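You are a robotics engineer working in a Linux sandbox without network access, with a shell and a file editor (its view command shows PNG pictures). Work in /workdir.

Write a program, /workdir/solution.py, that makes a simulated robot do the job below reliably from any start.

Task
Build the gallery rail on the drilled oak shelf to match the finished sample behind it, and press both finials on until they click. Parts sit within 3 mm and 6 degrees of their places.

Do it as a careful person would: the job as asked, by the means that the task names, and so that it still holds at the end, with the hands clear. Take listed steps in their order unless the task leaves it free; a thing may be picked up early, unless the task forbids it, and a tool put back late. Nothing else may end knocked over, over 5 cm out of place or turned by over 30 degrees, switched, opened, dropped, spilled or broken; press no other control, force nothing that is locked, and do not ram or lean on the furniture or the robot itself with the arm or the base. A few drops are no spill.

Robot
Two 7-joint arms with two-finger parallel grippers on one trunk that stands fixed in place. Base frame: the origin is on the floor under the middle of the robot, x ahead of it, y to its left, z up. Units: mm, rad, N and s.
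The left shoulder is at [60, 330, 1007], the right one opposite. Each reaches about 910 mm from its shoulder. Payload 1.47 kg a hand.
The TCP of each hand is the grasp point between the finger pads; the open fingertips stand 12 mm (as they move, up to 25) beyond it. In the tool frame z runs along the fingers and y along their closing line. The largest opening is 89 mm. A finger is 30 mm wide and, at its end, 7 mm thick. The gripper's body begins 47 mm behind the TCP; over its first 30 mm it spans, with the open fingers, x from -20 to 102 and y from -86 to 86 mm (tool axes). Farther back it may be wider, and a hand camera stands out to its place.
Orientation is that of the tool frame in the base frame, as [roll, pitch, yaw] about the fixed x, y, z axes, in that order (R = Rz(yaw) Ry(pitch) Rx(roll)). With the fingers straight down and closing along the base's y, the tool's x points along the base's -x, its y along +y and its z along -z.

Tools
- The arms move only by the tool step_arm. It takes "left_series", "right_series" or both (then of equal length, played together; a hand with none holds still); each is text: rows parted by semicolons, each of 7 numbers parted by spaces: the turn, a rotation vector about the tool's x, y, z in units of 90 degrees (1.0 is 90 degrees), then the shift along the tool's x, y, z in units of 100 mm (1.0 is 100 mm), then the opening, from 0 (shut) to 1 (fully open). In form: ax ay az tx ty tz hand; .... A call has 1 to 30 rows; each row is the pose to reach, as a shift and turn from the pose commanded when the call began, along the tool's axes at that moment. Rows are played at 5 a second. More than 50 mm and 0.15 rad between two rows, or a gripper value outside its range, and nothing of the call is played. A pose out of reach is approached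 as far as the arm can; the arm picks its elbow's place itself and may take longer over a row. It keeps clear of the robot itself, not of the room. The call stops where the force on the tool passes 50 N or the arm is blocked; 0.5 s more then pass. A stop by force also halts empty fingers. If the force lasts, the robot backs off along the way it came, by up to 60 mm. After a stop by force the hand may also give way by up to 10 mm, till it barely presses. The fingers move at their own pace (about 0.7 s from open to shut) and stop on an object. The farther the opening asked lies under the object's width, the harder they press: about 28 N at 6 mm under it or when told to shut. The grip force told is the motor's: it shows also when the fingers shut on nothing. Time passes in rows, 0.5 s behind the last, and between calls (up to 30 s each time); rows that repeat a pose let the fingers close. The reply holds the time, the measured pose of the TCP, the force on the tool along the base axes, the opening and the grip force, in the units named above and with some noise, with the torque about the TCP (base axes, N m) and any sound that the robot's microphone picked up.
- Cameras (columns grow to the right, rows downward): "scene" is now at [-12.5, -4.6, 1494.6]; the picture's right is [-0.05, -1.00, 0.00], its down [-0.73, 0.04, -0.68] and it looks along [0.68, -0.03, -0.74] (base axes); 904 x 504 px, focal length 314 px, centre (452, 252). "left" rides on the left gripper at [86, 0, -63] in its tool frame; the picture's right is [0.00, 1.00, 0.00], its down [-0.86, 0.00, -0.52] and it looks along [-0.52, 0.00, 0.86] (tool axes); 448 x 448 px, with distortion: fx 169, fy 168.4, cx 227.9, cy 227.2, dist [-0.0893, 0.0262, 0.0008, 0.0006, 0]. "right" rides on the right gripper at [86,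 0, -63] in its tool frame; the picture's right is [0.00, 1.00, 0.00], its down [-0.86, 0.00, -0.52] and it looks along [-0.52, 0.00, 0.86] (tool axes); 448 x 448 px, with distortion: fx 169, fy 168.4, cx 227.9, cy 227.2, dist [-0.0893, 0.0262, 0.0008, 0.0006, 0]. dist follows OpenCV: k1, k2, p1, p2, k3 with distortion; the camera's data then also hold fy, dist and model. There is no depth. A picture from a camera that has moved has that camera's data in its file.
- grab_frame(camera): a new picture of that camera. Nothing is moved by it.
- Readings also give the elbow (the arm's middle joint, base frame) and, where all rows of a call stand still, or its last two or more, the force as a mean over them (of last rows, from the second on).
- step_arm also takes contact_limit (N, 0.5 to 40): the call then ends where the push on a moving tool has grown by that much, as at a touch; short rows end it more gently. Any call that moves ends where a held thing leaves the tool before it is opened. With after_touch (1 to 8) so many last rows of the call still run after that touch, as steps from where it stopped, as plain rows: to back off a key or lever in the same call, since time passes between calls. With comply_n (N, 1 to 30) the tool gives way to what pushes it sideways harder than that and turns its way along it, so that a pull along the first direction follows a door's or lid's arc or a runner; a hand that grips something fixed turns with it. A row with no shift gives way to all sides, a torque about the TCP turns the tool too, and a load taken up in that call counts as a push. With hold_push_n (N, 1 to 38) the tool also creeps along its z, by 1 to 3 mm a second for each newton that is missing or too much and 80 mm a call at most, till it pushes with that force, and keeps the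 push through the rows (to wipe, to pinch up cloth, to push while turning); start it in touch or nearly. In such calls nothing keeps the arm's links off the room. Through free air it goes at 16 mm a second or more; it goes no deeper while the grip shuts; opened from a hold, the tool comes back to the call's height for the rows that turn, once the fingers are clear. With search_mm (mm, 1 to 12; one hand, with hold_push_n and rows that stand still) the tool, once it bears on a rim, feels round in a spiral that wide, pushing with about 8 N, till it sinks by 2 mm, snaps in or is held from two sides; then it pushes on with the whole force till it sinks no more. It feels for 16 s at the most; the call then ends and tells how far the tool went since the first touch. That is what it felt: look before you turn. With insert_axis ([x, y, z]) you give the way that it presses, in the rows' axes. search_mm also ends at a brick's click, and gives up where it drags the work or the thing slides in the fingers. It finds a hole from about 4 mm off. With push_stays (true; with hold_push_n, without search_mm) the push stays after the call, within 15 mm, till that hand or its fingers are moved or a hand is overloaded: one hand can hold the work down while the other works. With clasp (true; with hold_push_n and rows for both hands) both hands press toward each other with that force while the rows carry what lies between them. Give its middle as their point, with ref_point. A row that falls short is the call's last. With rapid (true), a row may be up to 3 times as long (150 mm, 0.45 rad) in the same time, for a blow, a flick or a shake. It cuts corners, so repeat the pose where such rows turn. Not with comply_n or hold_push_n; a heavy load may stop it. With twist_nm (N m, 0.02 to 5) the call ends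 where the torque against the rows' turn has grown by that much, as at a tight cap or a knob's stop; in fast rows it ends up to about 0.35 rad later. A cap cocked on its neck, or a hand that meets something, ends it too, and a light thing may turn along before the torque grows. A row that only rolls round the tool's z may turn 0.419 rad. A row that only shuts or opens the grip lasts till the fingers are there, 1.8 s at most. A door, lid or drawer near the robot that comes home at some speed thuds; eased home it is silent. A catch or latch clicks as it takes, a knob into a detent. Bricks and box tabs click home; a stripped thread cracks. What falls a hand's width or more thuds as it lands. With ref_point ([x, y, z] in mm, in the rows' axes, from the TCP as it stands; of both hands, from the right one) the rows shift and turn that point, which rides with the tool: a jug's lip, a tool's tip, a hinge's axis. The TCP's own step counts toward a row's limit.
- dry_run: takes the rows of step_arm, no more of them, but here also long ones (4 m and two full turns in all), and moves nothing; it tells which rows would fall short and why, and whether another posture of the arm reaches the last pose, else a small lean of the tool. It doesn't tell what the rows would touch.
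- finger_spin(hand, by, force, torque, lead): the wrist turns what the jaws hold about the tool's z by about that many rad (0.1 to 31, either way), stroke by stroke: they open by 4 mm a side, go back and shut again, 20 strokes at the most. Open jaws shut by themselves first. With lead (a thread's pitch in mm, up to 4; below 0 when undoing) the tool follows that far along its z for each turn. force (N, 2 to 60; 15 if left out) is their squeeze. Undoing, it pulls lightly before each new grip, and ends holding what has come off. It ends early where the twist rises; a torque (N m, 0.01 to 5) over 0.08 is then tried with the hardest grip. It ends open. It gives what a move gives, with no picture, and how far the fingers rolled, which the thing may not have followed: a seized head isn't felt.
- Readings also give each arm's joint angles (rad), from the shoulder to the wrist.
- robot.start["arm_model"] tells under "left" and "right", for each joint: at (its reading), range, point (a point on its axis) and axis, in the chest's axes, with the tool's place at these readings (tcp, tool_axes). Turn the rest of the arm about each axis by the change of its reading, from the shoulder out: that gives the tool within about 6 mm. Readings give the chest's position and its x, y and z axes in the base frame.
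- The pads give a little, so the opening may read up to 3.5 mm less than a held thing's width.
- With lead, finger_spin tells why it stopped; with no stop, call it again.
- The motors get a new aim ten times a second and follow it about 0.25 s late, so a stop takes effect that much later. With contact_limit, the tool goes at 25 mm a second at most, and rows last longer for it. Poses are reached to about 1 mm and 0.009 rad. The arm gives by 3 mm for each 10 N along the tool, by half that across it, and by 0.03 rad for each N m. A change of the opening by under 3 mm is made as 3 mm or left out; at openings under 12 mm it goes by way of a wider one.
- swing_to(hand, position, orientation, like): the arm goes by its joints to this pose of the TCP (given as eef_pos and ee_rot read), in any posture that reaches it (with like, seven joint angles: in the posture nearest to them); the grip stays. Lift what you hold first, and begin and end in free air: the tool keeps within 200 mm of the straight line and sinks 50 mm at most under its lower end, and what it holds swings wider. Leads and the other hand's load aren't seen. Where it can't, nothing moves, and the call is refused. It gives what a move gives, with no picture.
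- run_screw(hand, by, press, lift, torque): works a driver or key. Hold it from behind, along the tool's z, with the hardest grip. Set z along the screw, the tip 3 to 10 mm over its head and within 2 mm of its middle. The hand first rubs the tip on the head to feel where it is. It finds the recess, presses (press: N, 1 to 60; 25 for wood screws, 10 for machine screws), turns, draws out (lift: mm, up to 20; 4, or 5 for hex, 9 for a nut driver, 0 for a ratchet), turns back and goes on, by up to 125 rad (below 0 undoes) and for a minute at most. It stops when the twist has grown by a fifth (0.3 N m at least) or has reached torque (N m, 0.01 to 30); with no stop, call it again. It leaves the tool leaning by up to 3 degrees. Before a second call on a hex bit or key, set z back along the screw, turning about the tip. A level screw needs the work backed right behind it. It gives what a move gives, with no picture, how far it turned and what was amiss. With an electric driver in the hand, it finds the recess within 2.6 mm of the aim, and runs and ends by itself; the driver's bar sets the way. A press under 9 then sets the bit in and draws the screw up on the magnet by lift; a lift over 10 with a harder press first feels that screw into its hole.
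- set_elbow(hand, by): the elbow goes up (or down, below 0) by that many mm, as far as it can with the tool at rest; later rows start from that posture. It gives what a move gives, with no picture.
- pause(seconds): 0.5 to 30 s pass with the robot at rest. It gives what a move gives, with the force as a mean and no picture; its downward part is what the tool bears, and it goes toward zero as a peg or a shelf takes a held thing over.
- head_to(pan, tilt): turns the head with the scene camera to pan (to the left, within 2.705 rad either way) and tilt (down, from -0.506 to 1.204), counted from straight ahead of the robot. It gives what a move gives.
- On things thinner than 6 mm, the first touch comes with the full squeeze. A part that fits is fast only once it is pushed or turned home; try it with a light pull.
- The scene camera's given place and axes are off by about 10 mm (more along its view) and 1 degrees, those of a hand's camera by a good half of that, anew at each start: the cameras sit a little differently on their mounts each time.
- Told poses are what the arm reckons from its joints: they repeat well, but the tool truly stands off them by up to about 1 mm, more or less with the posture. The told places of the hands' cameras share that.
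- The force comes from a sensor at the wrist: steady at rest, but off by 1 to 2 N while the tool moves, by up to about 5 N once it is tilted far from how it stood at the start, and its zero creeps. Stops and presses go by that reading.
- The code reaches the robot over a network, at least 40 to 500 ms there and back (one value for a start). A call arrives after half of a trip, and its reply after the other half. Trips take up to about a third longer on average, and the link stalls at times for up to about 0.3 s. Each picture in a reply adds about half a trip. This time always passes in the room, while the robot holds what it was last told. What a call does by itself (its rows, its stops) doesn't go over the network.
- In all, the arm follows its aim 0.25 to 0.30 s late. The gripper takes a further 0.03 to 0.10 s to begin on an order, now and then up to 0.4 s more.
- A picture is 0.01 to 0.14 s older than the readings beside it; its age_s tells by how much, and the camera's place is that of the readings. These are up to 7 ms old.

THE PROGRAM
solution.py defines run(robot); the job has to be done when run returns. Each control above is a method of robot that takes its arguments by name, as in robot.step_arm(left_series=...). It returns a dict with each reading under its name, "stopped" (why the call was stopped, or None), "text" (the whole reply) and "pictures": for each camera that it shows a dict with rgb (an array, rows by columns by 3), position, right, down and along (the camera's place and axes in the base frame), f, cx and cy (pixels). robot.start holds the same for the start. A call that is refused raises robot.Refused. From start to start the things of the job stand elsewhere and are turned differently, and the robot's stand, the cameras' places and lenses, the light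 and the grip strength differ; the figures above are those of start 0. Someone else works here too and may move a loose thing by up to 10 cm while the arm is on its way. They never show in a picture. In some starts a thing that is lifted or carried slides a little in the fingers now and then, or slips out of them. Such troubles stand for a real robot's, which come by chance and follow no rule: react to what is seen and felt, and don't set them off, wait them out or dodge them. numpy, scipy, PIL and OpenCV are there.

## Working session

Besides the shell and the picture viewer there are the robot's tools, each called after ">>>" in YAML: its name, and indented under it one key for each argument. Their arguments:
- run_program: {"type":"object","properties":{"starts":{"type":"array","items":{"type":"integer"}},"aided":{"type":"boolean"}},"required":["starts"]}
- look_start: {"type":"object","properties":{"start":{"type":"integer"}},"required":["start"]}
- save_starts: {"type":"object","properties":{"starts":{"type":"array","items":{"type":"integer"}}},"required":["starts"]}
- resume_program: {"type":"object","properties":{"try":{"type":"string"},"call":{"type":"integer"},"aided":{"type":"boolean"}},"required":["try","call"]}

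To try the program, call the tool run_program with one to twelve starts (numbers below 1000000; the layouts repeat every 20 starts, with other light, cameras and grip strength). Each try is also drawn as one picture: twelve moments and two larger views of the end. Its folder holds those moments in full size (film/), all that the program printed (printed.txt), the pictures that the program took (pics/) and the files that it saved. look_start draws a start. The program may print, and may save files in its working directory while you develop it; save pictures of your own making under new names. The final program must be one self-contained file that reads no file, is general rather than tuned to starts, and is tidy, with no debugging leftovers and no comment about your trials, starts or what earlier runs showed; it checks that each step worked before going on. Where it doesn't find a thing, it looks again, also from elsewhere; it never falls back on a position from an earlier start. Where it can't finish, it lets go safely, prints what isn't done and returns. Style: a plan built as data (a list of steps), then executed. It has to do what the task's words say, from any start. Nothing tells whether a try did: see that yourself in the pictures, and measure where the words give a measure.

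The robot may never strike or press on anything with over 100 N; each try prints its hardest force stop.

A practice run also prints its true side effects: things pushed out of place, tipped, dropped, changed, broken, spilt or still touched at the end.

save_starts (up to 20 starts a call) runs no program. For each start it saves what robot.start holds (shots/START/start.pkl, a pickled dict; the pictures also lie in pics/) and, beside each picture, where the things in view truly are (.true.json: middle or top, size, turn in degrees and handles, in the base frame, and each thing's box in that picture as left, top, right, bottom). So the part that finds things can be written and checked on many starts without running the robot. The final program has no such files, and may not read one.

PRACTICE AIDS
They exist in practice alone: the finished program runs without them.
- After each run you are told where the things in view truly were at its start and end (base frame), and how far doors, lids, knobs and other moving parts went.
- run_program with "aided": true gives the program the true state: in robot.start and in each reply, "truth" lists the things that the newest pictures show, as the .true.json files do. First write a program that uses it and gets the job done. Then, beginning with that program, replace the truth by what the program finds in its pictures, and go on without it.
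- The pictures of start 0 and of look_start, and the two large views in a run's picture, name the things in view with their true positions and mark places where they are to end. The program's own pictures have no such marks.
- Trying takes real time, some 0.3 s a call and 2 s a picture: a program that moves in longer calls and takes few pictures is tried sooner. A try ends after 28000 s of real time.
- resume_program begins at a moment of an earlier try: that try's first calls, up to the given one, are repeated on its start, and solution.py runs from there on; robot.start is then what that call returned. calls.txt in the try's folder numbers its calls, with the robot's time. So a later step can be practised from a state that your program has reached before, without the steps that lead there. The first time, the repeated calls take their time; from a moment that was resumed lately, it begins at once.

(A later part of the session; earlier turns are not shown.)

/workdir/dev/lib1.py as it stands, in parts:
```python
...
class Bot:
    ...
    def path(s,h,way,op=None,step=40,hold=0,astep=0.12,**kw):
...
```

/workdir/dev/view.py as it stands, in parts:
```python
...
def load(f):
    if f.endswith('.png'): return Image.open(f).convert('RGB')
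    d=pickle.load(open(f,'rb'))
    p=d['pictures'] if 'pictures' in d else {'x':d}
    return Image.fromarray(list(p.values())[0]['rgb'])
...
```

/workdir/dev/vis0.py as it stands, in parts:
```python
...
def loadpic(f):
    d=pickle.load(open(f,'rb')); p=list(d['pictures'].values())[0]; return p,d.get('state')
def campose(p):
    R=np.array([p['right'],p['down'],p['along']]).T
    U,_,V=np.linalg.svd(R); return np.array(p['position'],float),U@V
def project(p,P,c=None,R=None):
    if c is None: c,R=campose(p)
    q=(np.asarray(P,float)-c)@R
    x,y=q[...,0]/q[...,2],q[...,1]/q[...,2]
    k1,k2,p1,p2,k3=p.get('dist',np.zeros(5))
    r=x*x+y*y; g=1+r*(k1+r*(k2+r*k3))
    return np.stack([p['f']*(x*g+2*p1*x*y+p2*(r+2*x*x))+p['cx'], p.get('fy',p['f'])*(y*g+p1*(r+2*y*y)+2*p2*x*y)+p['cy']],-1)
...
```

```bash
cd /workdir; python - <<'E'
import pickle,numpy as np
from scipy.spatial.transform import Rotation as Rot
np.set_printoptions(precision=2,suppress=True,linewidth=170)
L=pickle.load(open('runs/008_start0/log.pkl','rb'))
for i,((p,R),q,e,j) in enumerate(L):
    Q=Rot.from_euler('xyz',e).as_matrix()
    print(i,p,np.array(q)-p,np.degrees(Rot.from_matrix(Q@R.T).as_rotvec()),np.degrees(Rot.from_matrix(R@L[40][0][1].T).as_rotvec()))
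E
ls runs/005_start0; sed -n '/^def run/,$p' runs/005_start0/solution.py; head -70 runs/005_start0/printed.txt
```

```text
0 [700.82 148.62 877.25] [-0.62 -0.32 -0.05] [ 0.19 -0.03 -0.22] [-1.11  0.72  0.95]
1 [700.64 151.38 880.26] [-0.24 -0.78  0.24] [-0.07 -0.09 -0.01] [ 1.    0.72 -1.14]
2 [702.14 147.2  881.38] [-1.04 -0.6   0.22] [ 0.19 -0.18 -0.29] [-0.74  0.83  0.1 ]
3 [698.8  149.54 877.17] [-0.6  -0.44  0.23] [ 0.32 -0.1  -0.03] [-0.86  0.39  0.34]
4 [700.69 149.3  882.98] [-0.69 -0.5   0.42] [-0.17 -0.14 -0.07] [1.1  0.43 0.34]
5 [701.13 149.33 877.81] [-0.93 -0.73  0.29] [-0.14  0.15 -0.05] [ 0.51  0.06 -0.43]
6 [699.92 152.34 882.6 ] [-0.72 -0.74  0.5 ] [ 0.07 -0.01 -0.06] [-0.33  0.16 -0.41]
7 [700.57 149.03 879.35] [-0.47 -0.63  0.45] [-0.01  0.03 -0.19] [ 0.89 -0.63  0.28]
8 [697.5  152.   881.72] [-0.8  -0.2   0.48] [-0.17 -0.2  -0.2 ] [-0.6   0.86 -1.01]
9 [699.02 147.9  879.7 ] [-1.02 -1.    0.6 ] [ 0.05 -0.12 -0.25] [ 0.68 -0.62 -1.03]
10 [699.43 148.19 877.54] [-0.73 -0.09 -0.34] [ 0.04  0.   -0.05] [ 0.18 -0.46  0.39]
11 [698.2  152.65 879.19] [-0.7  -0.05  0.61] [-0.06  0.05 -0.12] [-0.9   0.3   0.98]
12 [699.64 152.73 880.  ] [-0.64 -0.33  0.  ] [-0.06 -0.01 -0.28] [-0.17  0.28  1.13]
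13 [702.69 149.76 881.55] [-0.59 -0.36 -0.55] [-0.22  0.19  0.2 ] [-0.01  0.07  0.65]
14 [699.49 151.41 881.27] [-0.39 -0.81 -0.07] [-0.16 -0.11  0.16] [ 0.99 -0.88  0.52]
15 [702.56 152.81 877.09] [-1.16 -0.51  0.21] [0.17 0.06 0.06] [0.83 1.1  1.05]
16 [697.89 152.84 882.34] [-0.09 -0.04 -0.14] [0.26 0.19 0.02] [ 0.74 -0.05 -0.61]
17 [701.81 152.54 878.6 ] [-0.31 -0.24 -0.3 ] [-0.08 -0.15 -0.08] [ 0.09 -0.13  0.99]
18 [697.24 151.39 880.69] [-0.34 -0.19  0.11] [ 0.04 -0.24 -0.12] [-1.08  0.5  -1.11]
19 [701.55 150.08 882.57] [-0.65 -0.18 -0.17] [-0.    0.   -0.16] [-0.99  0.78 -0.99]
20 [699.07 149.58 882.8 ] [-0.47 -0.68  0.  ] [-0.1  -0.16 -0.2 ] [ 0.14 -0.55 -0.59]
21 [702.33 148.36 877.75] [ 0.07 -0.76 -0.45] [-0.1  -0.25 -0.19] [-0.49  0.2   0.12]
22 [701.86 150.36 878.73] [-0.26 -0.76  0.07] [ 0.18 -0.11  0.21] [-0.2   0.73  0.29]
23 [702.75 149.22 880.32] [-0.05 -0.52 -0.52] [-0.23 -0.18  0.05] [ 0.22  0.8  -0.81]
24 [699.44 152.46 877.26] [-0.64 -0.66  0.14] [-0.12 -0.2  -0.3 ] [ 0.74 -0.19  0.76]
25 [697.06 149.19 877.47] [-0.46 -0.29  0.03] [ 0.27  0.12 -0.  ] [ 0.35 -0.52  0.46]
26 [702.66 147.76 882.19] [-0.86 -0.36  0.11] [-0.    0.04  0.15] [-1.01 -0.27 -0.16]
27 [699.93 152.86 881.65] [-0.63 -0.06 -0.05] [-0.13  0.17  0.12] [-0.44 -0.53  0.83]
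28 [702.29 150.06 879.07] [-0.09 -0.36 -0.17] [-0.07 -0.11 -0.03] [ 1.13 -0.42 -0.73]
29 [702.28 151.87 881.01] [-0.78 -0.87 -0.31] [ 0.   -0.24 -0.07] [1.05 0.98 0.57]
30 [702.16 148.48 877.85] [-0.46 -0.28 -0.05] [0.21 0.31 0.13] [ 0.39  0.49 -0.76]
31 [699.37 152.46 880.37] [-0.17  0.24 -0.17] [-0.11  0.28 -0.07] [ 0.18 -0.7   0.06]
32 [700.14 147.53 882.89] [-0.54 -0.53  0.21] [-0.18  0.2  -0.21] [ 0.16 -1.13  0.62]
33 [702.87 150.54 878.92] [-0.27 -0.44  0.08] [-0.26 -0.09 -0.05] [-0.72  0.4  -0.7 ]
34 [700.47 150.61 882.77] [-0.47 -0.41  0.13] [-0.03 -0.23 -0.17] [-0.98 -0.    0.56]
35 [698.06 149.33 877.38] [-0.46 -0.63 -0.58] [ 0.2  -0.02 -0.09] [ 0.52 -0.94 -0.24]
36 [702.24 149.83 882.48] [-0.04 -0.23 -0.28] [ 0.2  -0.16  0.03] [ 0.61  0.95 -0.85]
37 [697.44 147.42 882.21] [-0.94 -1.32 -0.21] [-0.01 -0.18 -0.09] [ 0.31 -0.01 -0.77]
38 [701.04 148.91 881.27] [-0.74 -0.11 -0.17] [-0.14 -0.17 -0.05] [-0.09  0.02  0.66]
39 [697.56 150.47 878.18] [-0.46 -0.47  0.52] [ 0.08 -0.17  0.07] [ 0.71 -0.03  1.12]
40 [700. 150. 880.] [-0.6 -0.8  0.1] [ 0.15 -0.14 -0.13] [0. 0. 0.]
41 [700. 150. 880.] [-0.4 -0.5  0.1] [ 0.15 -0.14 -0.23] [0.  0.  0.1]
42 [700. 150. 880.] [-0.5 -0.5  0.1] [ 0.15 -0.14 -0.33] [-0.   0.   0.2]
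43 [700. 150. 880.] [-0.5 -0.5  0.1] [ 0.15 -0.14 -0.43] [0.  0.  0.3]
44 [700. 150. 880.] [-0.4 -0.5  0.1] [ 0.15 -0.14  0.1 ] [-0.   0.   0.4]
45 [700. 150. 880.] [-0.4 -0.6  0.1] [ 0.15 -0.14 -0.11] [0.  0.  0.5]
46 [700. 150. 880.] [-0.4 -0.5  0.1] [ 0.15 -0.14 -0.21] [-0.   0.   0.6]
47 [700. 150. 880.] [-0.5 -0.6  0.1] [ 0.15 -0.14 -0.31] [-0.   0.   0.7]
48 [700. 150. 880.] [-0.5 -0.6  0.1] [ 0.15 -0.14 -0.41] [-0.   0.   0.8]
49 [700. 150. 880.] [-0.4 -0.5  0.1] [ 0.13 -0.25  0.  ] [-0.   0.   0.9]
50 [700. 150. 880.] [-0.4 -0.6  0.2] [ 0.13 -0.25 -0.1 ] [-0.  0.  1.]
51 [700. 150. 880.] [-0.4 -0.6  0.2] [ 0.13 -0.25 -0.2 ] [-0.   0.   1.1]
52 [700. 150. 880.] [-0.4 -0.6  0.2] [ 0.13 -0.25 -0.3 ] [-0.   0.   1.2]
53 [700. 150. 880.] [-0.4 -0.6  0.2] [ 0.13 -0.25 -0.4 ] [-0.   0.   1.3]
54 [700. 150. 880.] [-0.4 -0.6  0.2] [ 0.14 -0.19  0.08] [-0.   0.   1.4]
55 [700. 150. 880.] [-0.4 -0.6  0.2] [ 0.14 -0.19 -0.08] [-0.   0.   1.5]
56 [700. 150. 880.] [-0.4 -0.7  0.2] [ 0.14 -0.19 -0.18] [-0.   0.   1.6]
57 [700. 150. 880.] [-0.4 -0.6  0.2] [ 0.14 -0.19 -0.28] [-0.   0.   1.7]
58 [700. 150. 880.] [-0.4 -0.7  0.2] [ 0.14 -0.19 -0.38] [-0.   0.   1.8]
59 [700. 150. 880.] [-0.4 -0.7  0.2] [ 0.13 -0.25 -0.02] [-0.   0.   1.9]
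60 [700. 150. 880.] [-0.4 -0.7  0.2] [ 0.13 -0.25 -0.12] [-0.  0.  2.]
61 [700. 150. 880.] [-0.4 -0.7  0.2] [ 0.13 -0.25 -0.22] [-0.   0.   2.1]
62 [700. 150. 880.] [-0.4 -0.7  0.2] [ 0.13 -0.25 -0.32] [-0.   0.   2.2]
63 [700. 150. 880.] [-0.4 -0.7  0.2] [ 0.13 -0.25 -0.42] [-0.   0.   2.3]
64 [700. 150. 880.] [-0.5 -0.8  0.2] [ 0.13 -0.25 -0.01] [-0.   0.   2.4]
65 [700. 150. 880.] [-0.4 -0.9  0.5] [ 0.12 -0.25  0.22] [0. 0. 0.]
66 [700. 150. 880.] [ 0.1 -0.4  0.9] [ 0.26 -0.14 -0.25] [-0.04 -0.14  0.  ]
67 [700. 150. 880.] [-0.1 -0.5  0.5] [ 0.2   0.03 -0.3 ] [-0.08 -0.29 -0.  ]
68 [700. 150. 880.] [ 0.  -0.5  0.6] [ 0.25  0.18 -0.3 ] [-0.12 -0.43 -0.  ]
69 [700. 150. 880.] [-0.3 -0.3  0.4] [-0.23 -0.12 -0.3 ] [-0.17 -0.58  0.  ]
70 [700. 150. 880.] [-0.1 -0.4  0.6] [-0.19  0.02 -0.3 ] [-0.21 -0.72  0.  ]
71 [700. 150. 880.] [-0.1 -0.4  0.5] [-0.15  0.16 -0.3 ] [-0.25 -0.87  0.  ]
72 [700. 150. 880.] [-0.1 -0.4  0.5] [-0.1   0.31 -0.3 ] [-0.29 -1.01  0.  ]
73 [700. 150. 880.] [-0.3 -0.3  0.4] [-0.11 -0.07 -0.31] [-0.33 -1.15  0.  ]
74 [700. 150. 880.] [-0.2 -0.4  0.5] [-0.06  0.07 -0.31] [-0.37 -1.3   0.  ]
75 [700. 150. 880.] [-0.2 -0.4  0.5] [-0.02  0.22 -0.31] [-0.41 -1.44  0.  ]
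76 [700. 150. 880.] [-0.3 -0.4  0.5] [ 0.03 -0.18 -0.29] [-0.45 -1.59  0.  ]
77 [700. 150. 880.] [-0.4 -0.4  0.5] [ 0.07 -0.04 -0.29] [-0.5  -1.73  0.  ]
78 [700. 150. 880.] [-0.4 -0.4  0.5] [ 0.12  0.11 -0.29] [-0.54 -1.87  0.  ]
79 [700. 150. 880.] [-0.3 -0.4  0.5] [ 0.16  0.25 -0.29] [-0.58 -2.02  0.  ]
80 [700. 150. 880.] [-0.2 -0.4  0.7] [-0.37 -0.23 -0.24] [-0.  0.  0.]
81 [700. 150. 880.] [-0.2 -0.4  0.6] [-0.02 -0.21 -0.3 ] [ 0.14 -0.04  0.  ]
82 [700. 150. 880.] [-0.3 -0.5  0.6] [-0.17 -0.17 -0.3 ] [ 0.29 -0.08  0.  ]
83 [700. 150. 880.] [-0.3 -0.4  0.5] [-0.31 -0.13 -0.3 ] [ 0.43 -0.12 -0.  ]
84 [700. 150. 880.] [-0.2 -0.4  0.6] [-0.03 -0.09 -0.34] [ 0.58 -0.17  0.  ]
85 [700. 150. 880.] [-0.3 -0.6  0.6] [-0.17 -0.05 -0.34] [ 0.72 -0.21  0.  ]
86 [700. 150. 880.] [-0.3 -0.5  0.6] [-0.31 -0.01 -0.34] [ 0.87 -0.25 -0.  ]
87 [700. 150. 880.] [-0.3 -0.4  0.5] [ 0.14  0.03 -0.24] [ 1.01 -0.29  0.  ]
88 [700. 150. 880.] [-0.3 -0.6  0.7] [-0.04 -0.03 -0.24] [ 1.15 -0.33  0.  ]
89 [700. 150. 880.] [-0.3 -0.6  0.6] [-0.18  0.01 -0.24] [ 1.3  -0.37  0.  ]
90 [700. 150. 880.] [-0.8 -0.8  0.1] [ 0.19  0.13 -0.37] [ 1.44 -0.41  0.  ]
91 [700. 150. 880.] [-0.4 -0.7  0.5] [ 0.01  0.07 -0.25] [ 1.59 -0.45  0.  ]
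92 [700. 150. 880.] [-0.5 -0.7  0.4] [-0.1   0.22 -0.25] [ 1.73 -0.5   0.  ]
93 [700. 150. 880.] [-0.5 -0.7  0.4] [-0.24  0.26 -0.25] [ 1.87 -0.54  0.  ]
94 [700. 150. 880.] [-0.5 -0.6  0.4] [ 0.09 -0.27 -0.25] [ 2.02 -0.58 -0.  ]
calls.txt
film
film.png
pics
printed.txt
solution.py
def run(robot):
    np.set_printoptions(precision=2,suppress=True,linewidth=150)
    b = Bot(robot)
    b.flip()
    h='left'
    for p,lean in (([690,150,860],20),([780,0,860],35)):
        R=tool(radial(h,p),lean)
        b.go(h,p,R); 
        cmd=np.array(p,float)
        def step(d,n=1):
            nonlocal cmd
            row=[0,0,0]+list(R.T@np.array(d,float)/100)+[1]
            b.last=robot.step_arm(left_series=b.txt([row]*n)); cmd=cmd+d
            print(d,n,'cmd',cmd-p,'meas',*b.err(h,p,R),b.last['time'],b.last['left_joint angles'])
        for i in range(3): step([0,0,0])
        for i in range(3): step([0,0,0],10)
        for i in range(7): step([0,0.3,0])
        for i in range(7): step([0,-0.3,0])
        for i in range(5): step([0.3,0,0])
        for i in range(5): step([-0.3,0,0])
        for i in range(5): step([0,0,-2])
        for i in range(3): step([0,0,0],10)
[0, 0, 0] 1 cmd [0. 0. 0.] meas [-0.2 -0.2  0.3] [ 0.11 -0.33 -0.08] 17.9 [-0.079, 0.56, 0.401, 1.766, -0.393, 0.525, 0.258]
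[0, 0, 0] 1 cmd [0. 0. 0.] meas [-0.2 -0.3  0.5] [ 0.11 -0.33 -0.08] 18.8 [-0.08, 0.559, 0.401, 1.766, -0.393, 0.525, 0.258]
[0, 0, 0] 1 cmd [0. 0. 0.] meas [-0.2 -0.3  0.5] [ 0.11 -0.33 -0.08] 19.6 [-0.08, 0.559, 0.401, 1.766, -0.393, 0.525, 0.257]
[0, 0, 0] 10 cmd [0. 0. 0.] meas [-0.2 -0.3  0.5] [ 0.11 -0.33 -0.08] 22.2 [-0.08, 0.559, 0.401, 1.766, -0.393, 0.525, 0.257]
[0, 0, 0] 10 cmd [0. 0. 0.] meas [-0.2 -0.3  0.5] [ 0.11 -0.33 -0.08] 24.8 [-0.08, 0.559, 0.401, 1.766, -0.393, 0.525, 0.257]
[0, 0, 0] 10 cmd [0. 0. 0.] meas [-0.2 -0.3  0.5] [ 0.11 -0.33 -0.08] 27.4 [-0.08, 0.559, 0.401, 1.766, -0.393, 0.525, 0.257]
[0, 0.3, 0] 1 cmd [0.  0.3 0. ] meas [-0.2 -0.3  0.5] [ 0.11 -0.33 -0.08] 28.2 [-0.08, 0.559, 0.401, 1.766, -0.393, 0.525, 0.258]
[0, 0.3, 0] 1 cmd [0.  0.6 0. ] meas [-0.2 -0.3  0.5] [ 0.11 -0.33 -0.08] 29.0 [-0.08, 0.559, 0.401, 1.766, -0.393, 0.525, 0.257]
[0, 0.3, 0] 1 cmd [0.  0.9 0. ] meas [-0.2  0.7  0.5] [ 0.11 -0.33 -0.08] 29.9 [-0.082, 0.559, 0.401, 1.768, -0.393, 0.525, 0.255]
[0, 0.3, 0] 1 cmd [0.  1.2 0. ] meas [-0.2  0.7  0.5] [ 0.11 -0.33 -0.08] 30.7 [-0.082, 0.559, 0.401, 1.766, -0.393, 0.525, 0.255]
[0, 0.3, 0] 1 cmd [0.  1.5 0. ] meas [-0.2  0.7  0.5] [ 0.11 -0.33 -0.08] 31.5 [-0.082, 0.559, 0.401, 1.766, -0.393, 0.525, 0.255]
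[0, 0.3, 0] 1 cmd [0.  1.8 0. ] meas [0.  1.7 0.5] [ 0.11 -0.33 -0.08] 32.3 [-0.084, 0.559, 0.403, 1.768, -0.391, 0.524, 0.253]
[0, 0.3, 0] 1 cmd [0.  2.1 0. ] meas [0.  1.7 0.5] [ 0.11 -0.33 -0.08] 33.1 [-0.084, 0.559, 0.403, 1.768, -0.391, 0.524, 0.253]
[0, -0.3, 0] 1 cmd [0.  1.8 0. ] meas [0.  1.7 0.5] [ 0.11 -0.33 -0.08] 34.0 [-0.084, 0.559, 0.403, 1.768, -0.391, 0.524, 0.253]
[0, -0.3, 0] 1 cmd [0.  1.5 0. ] meas [0.  1.7 0.5] [ 0.11 -0.33 -0.08] 34.8 [-0.084, 0.559, 0.403, 1.768, -0.391, 0.524, 0.253]
[0, -0.3, 0] 1 cmd [0.  1.2 0. ] meas [-0.1  0.8  0.5] [ 0.11 -0.33 -0.08] 35.6 [-0.082, 0.559, 0.401, 1.766, -0.393, 0.525, 0.255]
[0, -0.3, 0] 1 cmd [0.  0.9 0. ] meas [-0.2  0.8  0.5] [ 0.11 -0.33 -0.08] 36.5 [-0.082, 0.559, 0.401, 1.766, -0.393, 0.525, 0.255]
[0, -0.3, 0] 1 cmd [0.  0.6 0. ] meas [-0.2  0.9  0.5] [ 0.11 -0.33 -0.08] 37.3 [-0.082, 0.559, 0.401, 1.766, -0.393, 0.525, 0.255]
[0, -0.3, 0] 1 cmd [0.  0.3 0. ] meas [-0.3 -0.5  0.5] [ 0.11 -0.33 -0.08] 38.1 [-0.079, 0.559, 0.401, 1.766, -0.393, 0.525, 0.258]
[0, -0.3, 0] 1 cmd [0. 0. 0.] meas [-0.3 -0.5  0.4] [ 0.11 -0.33 -0.08] 38.9 [-0.079, 0.559, 0.401, 1.766, -0.393, 0.525, 0.257]
[0.3, 0, 0] 1 cmd [0.3 0.  0. ] meas [-0.3 -0.5  0.4] [ 0.11 -0.33 -0.08] 39.7 [-0.079, 0.559, 0.401, 1.766, -0.393, 0.525, 0.257]
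[0.3, 0, 0] 1 cmd [0.6 0.  0. ] meas [-0.3 -0.5  0.4] [ 0.11 -0.33 -0.08] 40.5 [-0.079, 0.559, 0.401, 1.766, -0.393, 0.525, 0.257]
[0.3, 0, 0] 1 cmd [0.9 0.  0. ] meas [ 0.8 -0.4  0.2] [ 0.11 -0.33 -0.08] 41.4 [-0.079, 0.562, 0.401, 1.761, -0.393, 0.527, 0.257]
[0.3, 0, 0] 1 cmd [1.2 0.  0. ] meas [ 0.8 -0.4  0.3] [ 0.11 -0.33 -0.08] 42.3 [-0.079, 0.562, 0.401, 1.761, -0.393, 0.527, 0.257]
[0.3, 0, 0] 1 cmd [1.5 0.  0. ] meas [ 0.8 -0.4  0.3] [ 0.11 -0.33 -0.08] 43.1 [-0.079, 0.562, 0.401, 1.761, -0.393, 0.527, 0.257]
[-0.3, 0, 0] 1 cmd [1.2 0.  0. ] meas [ 0.8 -0.4  0.3] [ 0.11 -0.33 -0.08] 43.9 [-0.079, 0.562, 0.401, 1.761, -0.393, 0.527, 0.257]
[-0.3, 0, 0] 1 cmd [0.9 0.  0. ] meas [ 0.8 -0.4  0.3] [ 0.11 -0.33 -0.08] 44.8 [-0.079, 0.562, 0.401, 1.761, -0.393, 0.527, 0.257]
[-0.3, 0, 0] 1 cmd [0.6 0.  0. ] meas [ 0.8 -0.4  0.3] [ 0.11 -0.33 -0.08] 45.6 [-0.079, 0.562, 0.401, 1.761, -0.393, 0.527, 0.257]
[-0.3, 0, 0] 1 cmd [0.3 0.  0. ] meas [-0.2 -0.5  0.7] [ 0.11 -0.33 -0.08] 46.4 [-0.079, 0.559, 0.401, 1.766, -0.393, 0.525, 0.257]
[-0.3, 0, 0] 1 cmd [0. 0. 0.] meas [-0.2 -0.5  0.5] [ 0.11 -0.33 -0.08] 47.2 [-0.079, 0.559, 0.401, 1.766, -0.393, 0.525, 0.257]
[0, 0, -2] 1 cmd [ 0.  0. -2.] meas [ 0.  -0.2 -1.8] [ 0.11 -0.33 -0.08] 48.0 [-0.077, 0.562, 0.398, 1.766, -0.394, 0.522, 0.258]
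[0, 0, -2] 1 cmd [ 0.  0. -4.] meas [-0.3 -0.1 -3.8] [ 0.11 -0.33 -0.08] 48.8 [-0.075, 0.565, 0.396, 1.768, -0.398, 0.517, 0.26]
[0, 0, -2] 1 cmd [ 0.  0. -6.] meas [-0.1 -0.4 -5.9] [ 0.11 -0.33 -0.08] 49.6 [-0.073, 0.569, 0.394, 1.768, -0.4, 0.513, 0.262]
[0, 0, -2] 1 cmd [ 0.  0. -8.] meas [ 0.  -0.1 -8. ] [ 0.11 -0.33 -0.08] 50.5 [-0.072, 0.572, 0.391, 1.768, -0.401, 0.508, 0.264]
[0, 0, -2] 1 cmd [  0.   0. -10.] meas [ 0.1 -0.3 -9.8] [ 0.11 -0.33 -0.08] 51.3 [-0.07, 0.578, 0.389, 1.768, -0.403, 0.504, 0.265]
[0, 0, 0] 10 cmd [  0.   0. -10.] meas [ 0.1 -0.3 -9.7] [ 0.11 -0.33 -0.08] 53.9 [-0.07, 0.576, 0.389, 1.768, -0.403, 0.504, 0.265]
[0, 0, 0] 10 cmd [  0.   0. -10.] meas [ 0.1 -0.3 -9.7] [ 0.11 -0.33 -0.08] 56.5 [-0.07, 0.576, 0.389, 1.768, -0.403, 0.504, 0.265]
[0, 0, 0] 10 cmd [  0.   0. -10.] meas [ 0.1 -0.3 -9.7] [ 0.11 -0.33 -0.08] 59.1 [-0.07, 0.576, 0.389, 1.768, -0.403, 0.504, 0.265]
[0, 0, 0] 1 cmd [0. 0. 0.] meas [-0.8 -0.1  0.4] [0.05 0.28 0.05] 61.7 [0.204, 0.93, 0.321, 1.251, -0.497, 0.412, 0.291]
[0, 0, 0] 1 cmd [0. 0. 0.] meas [-0.8 -0.1  0.4] [0.05 0.28 0.05] 62.6 [0.204, 0.93, 0.321, 1.25, -0.497, 0.412, 0.291]
[0, 0, 0] 1 cmd [0. 0. 0.] meas [-0.8 -0.1  0.4] [0.05 0.28 0.05] 63.4 [0.204, 0.93, 0.321, 1.25, -0.497, 0.412, 0.291]
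[0, 0, 0] 10 cmd [0. 0. 0.] meas [-0.8 -0.1  0.5] [0.05 0.28 0.05] 66.0 [0.204, 0.93, 0.321, 1.25, -0.497, 0.412, 0.291]
[0, 0, 0] 10 cmd [0. 0. 0.] meas [-0.8 -0.1  0.5] [0.05 0.28 0.05] 68.6 [0.204, 0.93, 0.321, 1.25, -0.497, 0.412, 0.291]
[0, 0, 0] 10 cmd [0. 0. 0.] meas [-0.8 -0.1  0.4] [0.05 0.28 0.05] 71.2 [0.204, 0.93, 0.321, 1.25, -0.497, 0.412, 0.291]
[0, 0.3, 0] 1 cmd [0.  0.3 0. ] meas [-0.8 -0.1  0.5] [0.05 0.28 0.05] 72.1 [0.204, 0.93, 0.321, 1.25, -0.497, 0.412, 0.291]
[0, 0.3, 0] 1 cmd [0.  0.6 0. ] meas [-0.8 -0.1  0.5] [0.05 0.28 0.05] 72.9 [0.204, 0.93, 0.321, 1.25, -0.497, 0.412, 0.291]
[0, 0.3, 0] 1 cmd [0.  0.9 0. ] meas [-0.8  1.2  0.4] [0.02 0.23 0.05] 73.7 [0.201, 0.929, 0.321, 1.253, -0.497, 0.41, 0.29]
[0, 0.3, 0] 1 cmd [0.  1.2 0. ] meas [-0.8  1.2  0.4] [0.05 0.28 0.05] 74.5 [0.201, 0.929, 0.321, 1.253, -0.497, 0.41, 0.29]
[0, 0.3, 0] 1 cmd [0.  1.5 0. ] meas [-0.8  1.2  0.4] [0.05 0.28 0.05] 75.3 [0.201, 0.929, 0.321, 1.253, -0.497, 0.41, 0.29]
[0, 0.3, 0] 1 cmd [0.  1.8 0. ] meas [-0.6  1.9  0.4] [0.02 0.23 0.05] 76.2 [0.199, 0.929, 0.323, 1.257, -0.497, 0.41, 0.29]
[0, 0.3, 0] 1 cmd [0.  2.1 0. ] meas [-0.6  1.9  0.4] [0.05 0.28 0.05] 77.0 [0.199, 0.929, 0.323, 1.257, -0.497, 0.41, 0.29]
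[0, -0.3, 0] 1 cmd [0.  1.8 0. ] meas [-0.6  1.9  0.4] [0.05 0.28 0.05] 77.8 [0.199, 0.929, 0.323, 1.257, -0.497, 0.41, 0.29]
[0, -0.3, 0] 1 cmd [0.  1.5 0. ] meas [-0.6  1.9  0.4] [0.05 0.28 0.05] 78.6 [0.199, 0.929, 0.323, 1.257, -0.497, 0.41, 0.29]
[0, -0.3, 0] 1 cmd [0.  1.2 0. ] meas [-0.8  0.9  0.3] [0.05 0.28 0.05] 79.5 [0.202, 0.929, 0.321, 1.253, -0.497, 0.41, 0.29]
[0, -0.3, 0] 1 cmd [0.  0.9 0. ] meas [-0.8  0.9  0.3] [0.05 0.28 0.05] 80.3 [0.202, 0.929, 0.321, 1.253, -0.497, 0.41, 0.29]
[0, -0.3, 0] 1 cmd [0.  0.6 0. ] meas [-0.8  0.9  0.4] [0.05 0.28 0.05] 81.1 [0.202, 0.929, 0.321, 1.253, -0.497, 0.41, 0.29]
[0, -0.3, 0] 1 cmd [0.  0.3 0. ] meas [-0.8 -0.1  0.3] [0.05 0.28 0.05] 81.9 [0.204, 0.93, 0.321, 1.25, -0.497, 0.412, 0.291]
[0, -0.3, 0] 1 cmd [ 0. -0.  0.] meas [-0.8 -0.1  0.4] [0.05 0.28 0.05] 82.7 [0.204, 0.93, 0.321, 1.25, -0.497, 0.412, 0.291]
[0.3, 0, 0] 1 cmd [ 0.3 -0.   0. ] meas [-0.8 -0.1  0.4] [0.05 0.28 0.05] 83.5 [0.204, 0.93, 0.321, 1.25, -0.497, 0.412, 0.291]
[0.3, 0, 0] 1 cmd [ 0.6 -0.   0. ] meas [0.3 0.  0.3] [0.05 0.28 0.05] 84.4 [0.204, 0.935, 0.321, 1.243, -0.496, 0.415, 0.29]
[0.3, 0, 0] 1 cmd [ 0.9 -0.   0. ] meas [0.3 0.  0.4] [0.05 0.28 0.05] 85.2 [0.204, 0.934, 0.321, 1.244, -0.496, 0.415, 0.29]
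[0.3, 0, 0] 1 cmd [ 1.2 -0.   0. ] meas [0.3 0.  0.4] [0.05 0.28 0.05] 86.0 [0.204, 0.934, 0.321, 1.244, -0.496, 0.415, 0.29]
[0.3, 0, 0] 1 cmd [ 1.5 -0.   0. ] meas [1.1 0.1 0.4] [0.05 0.28 0.05] 86.9 [0.204, 0.939, 0.323, 1.236, -0.496, 0.419, 0.286]
[-0.3, 0, 0] 1 cmd [ 1.2 -0.   0. ] meas [ 0.3 -0.2  0.4] [0.02 0.23 0.05] 87.7 [0.204, 0.934, 0.321, 1.244, -0.496, 0.414, 0.29]
[-0.3, 0, 0] 1 cmd [ 0.9 -0.   0. ] meas [ 0.4 -0.2  0.3] [0.05 0.28 0.05] 88.5 [0.204, 0.934, 0.321, 1.244, -0.496, 0.415, 0.29]
[-0.3, 0, 0] 1 cmd [ 0.6 -0.   0. ] meas [ 0.4 -0.2  0.3] [0.05 0.28 0.05] 89.3 [0.204, 0.934, 0.321, 1.244, -0.496, 0.415, 0.29]
[-0.3, 0, 0] 1 cmd [ 0.3 -0.   0. ] meas [ 0.4 -0.2  0.3] [0.05 0.28 0.05] 90.1 [0.204, 0.934, 0.321, 1.244, -0.496, 0.415, 0.29]
[-0.3, 0, 0] 1 cmd [ 0. -0.  0.] meas [-0.6 -0.1  0.3] [0.02 0.23 0.05] 91.0 [0.204, 0.93, 0.319, 1.251, -0.497, 0.412, 0.291]
[0, 0, -2] 1 cmd [ 0. -0. -2.] meas [-0.7  0.  -1.9] [0.05 0.28 0.05] 91.8 [0.204, 0.934, 0.319, 1.251, -0.497, 0.408, 0.293]
[0, 0, -2] 1 cmd [ 0. -0. -4.] meas [-0.8 -0.  -3.9] [0.05 0.28 0.05] 92.6 [0.206, 0.937, 0.316, 1.251, -0.499, 0.405, 0.293]
```

```bash
cd /workdir; cat > dev/m3.py <<'E'
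import sys; sys.path.insert(0,'dev')
from vis0 import *
from PIL import Image, ImageDraw
def plane(f,O,w,z0,z1,s=12):
    p,st=loadpic(f); c,R=campose(p); O=np.array(O,float)
    d=O-c; d[2]=0; d/=np.linalg.norm(d); e=np.array([d[1],-d[0],0])
    u,z=np.meshgrid(np.arange(-w*s,w*s)/s,z1-np.arange((z1-z0)*s)/s)
    Q=O*[1,1,0]+u[...,None]*e+z[...,None]*[0,0,1]
    uv=project(p,Q,c,R).astype(np.float32)
    im=Image.fromarray(np.clip(cv2.remap(p['rgb'],uv[...,0],uv[...,1],cv2.INTER_CUBIC)*1.8,0,255).astype(np.uint8)); D=ImageDraw.Draw(im)
    for k in range(z0,z1,2):
        D.line([(0,(z1-k)*s),(14 if k%10==0 else 6,(z1-k)*s)],fill='yellow')
        if k%10==0: D.text((16,(z1-k)*s-5),str(k),fill='yellow')
    for k in range(-w,w): D.line([((k+w)*s,0),((k+w)*s,14 if k%5==0 else 6)],fill='yellow')
    print(c)
    return im
a=plane('runs/009_start1/r4.pkl',(560,60,0),18,840,915)
ims=[a]
for f,box in (('r1',None),('r2',None)):
    p,st=loadpic(f'runs/009_start1/{f}.pkl'); im=Image.fromarray(np.clip(p['rgb']*1.8,0,255).astype(np.uint8)); ims.append(im.resize((896,896),Image.BICUBIC))
W=Image.new('RGB',(sum(i.width for i in ims),900)); x=0
for i in ims: W.paste(i,(x,0)); x+=i.width
W.save('dev/v.png')
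E
python dev/m3.py
```

```text
[559.2 -39.2 917.1]
```

View /workdir/dev/v.png

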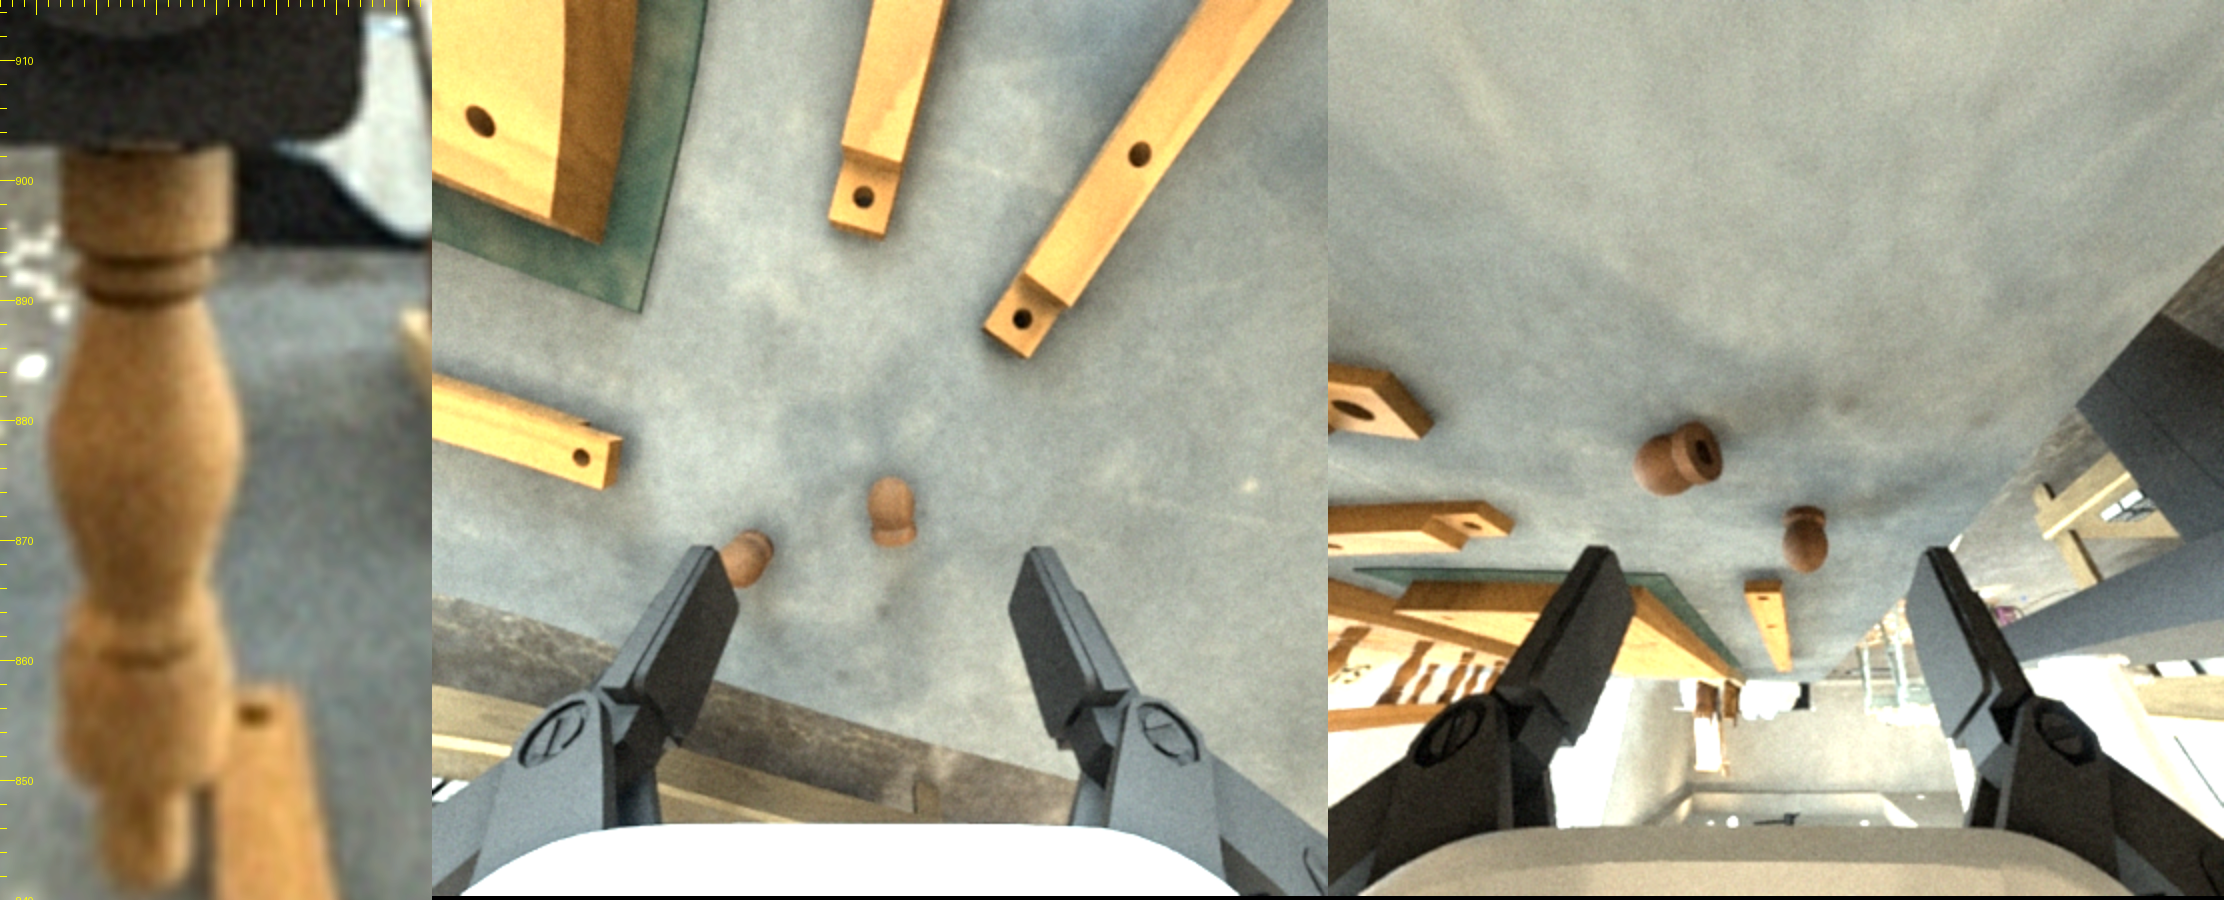

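```bash
mkdir -p /workdir/dev/src && cd /workdir/dev/src && cat > 10_base.py <<'E'
"""Builds the gallery rail on the drilled shelf and presses both finials home.

Lengths are in mm, angles in degrees and forces in N. A pose is a 4 x 4 matrix.
"""
import itertools
from collections import namedtuple

import cv2
import numpy as np
from scipy import ndimage
from scipy.optimize import least_squares
from scipy.spatial.transform import Rotation

inv, norm = np.linalg.inv, np.linalg.norm


class Trouble(Exception):
    """A step did not work out."""


# ---------------------------------------------------------------- poses

def frame(position=(0, 0, 0), yaw=0.0, lean=0.0, roll=0.0):
    pose = np.eye(4)
    pose[:3, :3] = Rotation.from_euler("ZXY", [yaw, roll, -lean], degrees=True).as_matrix()
    pose[:3, 3] = position
    return pose


def tool(position=(0, 0, 0), yaw=0.0, lean=0.0, roll=0.0):
    """Fingers down, camera on the side of yaw; lean tips the fingers that way."""
    return frame(position, yaw, lean, roll) @ np.diag([1.0, -1.0, -1.0, 1.0])


def tool_angles(pose):
    yaw, roll, pitch = Rotation.from_matrix(pose[:3, :3] * [1, -1, -1]).as_euler("ZXY", degrees=True)
    return np.array([yaw, -pitch, roll])


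def nudge(step):
    """The pose of a shift and a rotation vector."""
    pose = frame(step[:3])
    pose[:3, :3] = Rotation.from_rotvec(step[3:], degrees=True).as_matrix()
    return pose


def steps_of(pose):
    return np.r_[pose[:3, 3], Rotation.from_matrix(pose[:3, :3]).as_rotvec(degrees=True)]


def raised(pose, height):
    return frame((0, 0, height)) @ pose


def place(pose, points):
    """Points carried by one pose or by a stack of poses."""
    return points @ np.swapaxes(pose[..., :3, :3], -1, -2) + pose[..., None, :3, 3]


def heading(vector):
    return np.degrees(np.arctan2(vector[1], vector[0]))


def wrap(angle):
    return (angle + 180) % 360 - 180


def unit(vectors):
    return vectors / (norm(vectors, axis=-1, keepdims=True) + 1e-9)


def dot(a, b):
    return np.sum(a * b, axis=-1, keepdims=True)


E
cat > 30_arm.py <<'E'
# ---------------------------------------------------------------- the arms

FULL_GAP = 88.7
UPPER_ARM, FOREARM, ELBOW_KINK = 297.7, 351.2, np.radians(12.75)
WRIST_ALONG, WRIST_ACROSS = 247.0, 76.0


class Arm:
    """One arm, with the pose that it was last told (aim) and the one that it reports (pose)."""

    def __init__(self, robot, side):
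        self.robot, self.side = robot, side
        self.sign = 1 if side == "left" else -1
        self.shoulder = np.add(robot.start["chest position"], robot.start["arm_model"][side]["point"][0])
        self.read(robot.start)
        self.aim, self.gap, self.load = self.pose, FULL_GAP, None
        picture = robot.start["pictures"][side]
        camera = frame(picture["position"])
        axes = np.transpose([picture["right"], picture["down"], picture["along"]])
        camera[:3, :3] = Rotation.from_matrix(axes).as_matrix()
        self.mount = inv(self.pose) @ camera

    def read(self, reply):
        self.reply = reply
        self.pose = frame(reply[self.side + "_eef_pos"])
        self.pose[:3, :3] = Rotation.from_euler("xyz", reply[self.side + "_ee_rot"]).as_matrix()
        self.opening = reply[self.side + "_opening"]
        self.force = np.array(reply[self.side + "_ft_force"])

    def bearing(self, point):
        return heading(point - self.shoulder)

    def posture(self, poses):
        """Spare reach, bend of the wrist and turn of the last joint at a stack of poses, elbow up."""
        along = poses[..., :3, 2]
        flange = poses[..., :3, 3] - WRIST_ALONG * along - self.shoulder
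        outward = across = unit(flange - dot(flange, along) * along)
        for _ in range(3):
            wrist = flange - WRIST_ACROSS * across
            length, line = norm(wrist, axis=-1, keepdims=True), unit(wrist)
            cosine = (length ** 2 + FOREARM ** 2 - UPPER_ARM ** 2) / (2 * length * FOREARM)
            droop = np.arccos(np.clip(cosine, -1, 1)) + ELBOW_KINK
            forearm = np.cos(droop) * line + np.sin(droop) * unit(line * line[..., 2:] - [0, 0, 1])
            sideways = forearm - dot(forearm, along) * along
            across = unit(sideways)
        bend = np.degrees(np.arctan2(norm(sideways, axis=-1), dot(forearm, along)[..., 0]))
        bend = np.where(dot(across, outward)[..., 0] > 0, bend, -bend)
        turn = np.degrees(np.arctan2(dot(across, poses[..., :3, 1]), dot(across, poses[..., :3, 0])))
        return UPPER_ARM + FOREARM - length[..., 0], bend, turn[..., 0]

    def strain(self, poses):
        """0 where the arm is at ease; 1 and more where it cannot be relied on."""
        spare, bend, turn = self.posture(poses)
        return (np.maximum(0, (25 - spare) / 20) ** 2 + np.maximum(0, (28 - bend) / 14) ** 2
                + np.maximum(0, (abs(turn) - 140) / 28) ** 2)

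    def follow(self, poses, gap=None, stride=45.0, rest=0, **options):
        """Moves through the poses in straight lines; tells whether the last one was reached unstopped."""
        self.gap = self.gap if gap is None else gap
        rows, last = [], self.aim
        for pose in poses:
            step = steps_of(inv(last) @ pose)
            count = int(np.ceil(max(norm(step[:3]) / stride, norm(step[3:]) / 7.5, 0.1)))
            rows += [last @ nudge(step * (i + 1) / count) for i in range(count)]
            last = pose
        rows += [last] * rest
        for first in range(0, len(rows), 30):
            batch = rows[first:first + 30]
            numbers = [np.r_[step[3:] / 90, step[:3] / 100, self.gap / FULL_GAP]
                       for step in (steps_of(inv(self.aim) @ row) for row in batch)]
            series = "; ".join(" ".join(f"{value:.5f}" for value in row) for row in numbers)
            self.read(self.robot.step_arm(**{self.side + "_series": series}, **options))
            self.aim = batch[-1].copy()
            if self.reply["stopped"]:
                self.aim[2, 3] = self.pose[2, 3]
            miss = steps_of(inv(self.aim) @ self.pose)
            astray = norm(miss[:3]) > 4 or norm(miss[3:]) > 2
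            if astray:
                self.aim = self.pose
            if astray or self.reply["stopped"]:
                return False
        return True

    def rise(self, height, **options):
        return self.follow([raised(self.aim, height)], **options)

    def grip(self, gap):
        self.follow([self.aim], gap, rest=3)

    def travel(self, goal, floor, gap=None):
        """Goes to a pose with fingers and load kept above the height floor on the way."""
        ends = []
        for pose in (self.aim, goal):
            angles, bearing = tool_angles(pose), self.bearing(pose[:3, 3])
            angles[0] = bearing + wrap(angles[0] - bearing)
            ends.append(np.r_[pose[:3, 3], angles])
        change = ends[1] - ends[0]
        count = int(np.ceil(max(norm(change[:3]) / 44, norm(change[3:]) / 7.3, 1)))
        lowest = np.array([[-15, 0, 25], [15, 0, 25], [-60, 0, -85], [100, 0, -70]])
        if self.load:
            lowest = np.vstack([lowest, place(self.load.local, self.load.kind.corners)])
        way = []
        for i in range(count + 1):
            x, y, z, yaw, lean, roll = ends[0] + change * i / count
            choices = np.array([tool((x, y, z), yaw, lean * share, roll) for share in np.linspace(1, 0, 11)])
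            choices[:, 2, 3] += np.maximum(0, floor - place(choices, lowest)[..., 2].min(axis=1))
            cost = self.strain(choices) + np.linspace(0, 1, 11) ** 2
            way.append(choices[np.argmin(cost) if 0 < i < count else 0])
        if not self.follow(way + [goal], gap, rest=1):
            raise Trouble(f"the {self.side} arm did not get where it was sent")
        self.aim = self.aim @ nudge(0.4 * steps_of(inv(self.aim) @ self.pose))

    def settle(self, goal, point, within=0.4, yaw_within=1.0):
        """Comes down to a pose, and again until a point of the tool frame is over its place.

        The arm lands on a coarse grid that shifts with each move, so only the axes that are off are moved.
        """
        self.follow([goal])
        for _ in range(10):
            miss = (place(self.pose, point[None]) - place(goal, point[None]))[0] * [1, 1, 0]
            turn = steps_of(self.pose @ inv(goal))[5]
            off, askew = abs(miss) > within, abs(turn) > yaw_within
            if not (off.any() or askew):
                return
            again = self.aim.copy()
            again[:3, :3] = frame(yaw=-0.7 * turn * askew)[:3, :3] @ again[:3, :3]
            again[:3, 3] -= 0.7 * miss * off
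            away = again.copy()
            away[:3, :3] = frame(yaw=1.3 * np.sign(turn) * askew)[:3, :3] @ away[:3, :3]
            away[:3, 3] += 2.6 * np.sign(miss) * off + [0, 0, 2]
            self.follow([away, again])

    def eye(self, position, yaw, lean):
        """The pose that puts the camera at a place, drawn in toward the shoulder as far as need be."""
        pose = tool(position, yaw, lean)
        pose[:3, 3] -= pose[:3, :3] @ self.mount[:3, 3]
        while self.posture(pose)[0] < 15:
            pose[:2, 3] -= 5 * unit(pose[:2, 3] - self.shoulder[:2])
        return pose

    def look(self):
        return View(self, self.robot.grab_frame(camera=self.side)["pictures"][self.side])


E
cat > ../shim.py <<'E'


# ======================= dev shim =======================
import pickle as _pk, time as _time
np.set_printoptions(precision=2, suppress=True, linewidth=170)
class _Log:
    def __init__(s, robot):
        s._r = robot; s.start = robot.start; s.Refused = robot.Refused; s.n = 0; s.last = robot.start; s.calls = 0; s.truth = robot.start.get('truth'); s.moves=[]
    def __getattr__(s, name):
        f = getattr(s._r, name)
        def g(**kw):
            d = f(**kw); s.calls += 1
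            if d.get('truth') is not None: s.truth = d['truth']
            if name == 'grab_frame':
                st = {k: v for k, v in s.last.items() if k not in ('pictures', 'truth', 'arm_model')}
                _pk.dump({'pictures': d['pictures'], 'state': st, 'truth': d.get('truth'), 'calls': s.calls}, open('v%03d.pkl' % s.n, 'wb')); s.n += 1
            elif 'left_eef_pos' in d:
                s.last = d
                s.moves.append((s.calls, name, kw, {k: v for k, v in d.items() if k not in ('pictures', 'arm_model')}))
                extra = {k: v for k, v in d.items() if not k.startswith(('left', 'right', 'chest', 'head', 'time', 'text', 'pictures', 'truth', 'stopped'))}
                if extra: print('   [%d t=%.0f] extra' % (s.calls, d['time']), extra)
            return d
        return g
    def dump(s): _pk.dump(s.moves, open('moves.pkl', 'wb'))
E
cd /workdir; cat > dev/t_collect.py <<'E'
class View:
    def __init__(s,arm,p): pass
def run(robot):
    robot=_Log(robot)
    import time; t0=time.time()
    L,R=Arm(robot,'left'),Arm(robot,'right')
    robot.grab_frame(camera='scene')
    T=robot.truth
    T=T['things'] if isinstance(T,dict) else T
    print([t['name'] for t in T])
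    c=np.array([t for t in T if 'shelf' in t['name']][0]['centre']); c[2]=761
    def st(a,tag=''):
        print(tag,robot.n,a.reply['time'],a.pose[:3,3],tool_angles(a.pose),np.array(a.posture(a.pose)),np.degrees(a.reply[a.side+'_joint angles']).round(0),a.reply['stopped'])
    def go(a,p,floor=880):
        try: a.travel(p,floor)
        except Trouble as e: print(e,a.reply['text'])
        st(a)
    for a in (L,R): st(a)
    for a in (L,R): go(a,tool((430,a.sign*450,980),0,0))
    for a in (L,R):
        s=a.sign
        for y in (400,130):
            p=np.array([640,s*y,1040.]); go(a,a.eye(p,a.bearing(p),20)); a.look()
        for d,yaw,lean in (((-70,s*20,200),-s*20,20),((-50,s*110,200),-s*95,25),((20,s*80,170),-s*15,0),((-30,s*60,180),s*65,15)):
            go(a,a.eye(c+d,yaw,lean),850); a.look()
        if s>0:
            p=np.array([710,c[1]+345,960.]); go(a,a.eye(p,a.bearing(p),20),850); a.look()
        else:
            for p in ((720,-330,920.),(600,-260,900.),(620,-360,900)):
                p=np.array(p); go(a,a.eye(p,a.bearing(p),20),800); a.look()
        go(a,tool((430,a.sign*450,980),0,0))
    robot.grab_frame(camera='scene')
    robot.dump(); print('real',time.time()-t0)
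E
cat dev/src/10_base.py dev/src/30_arm.py dev/shim.py dev/t_collect.py > solution.py
```

```text
(no output)
```

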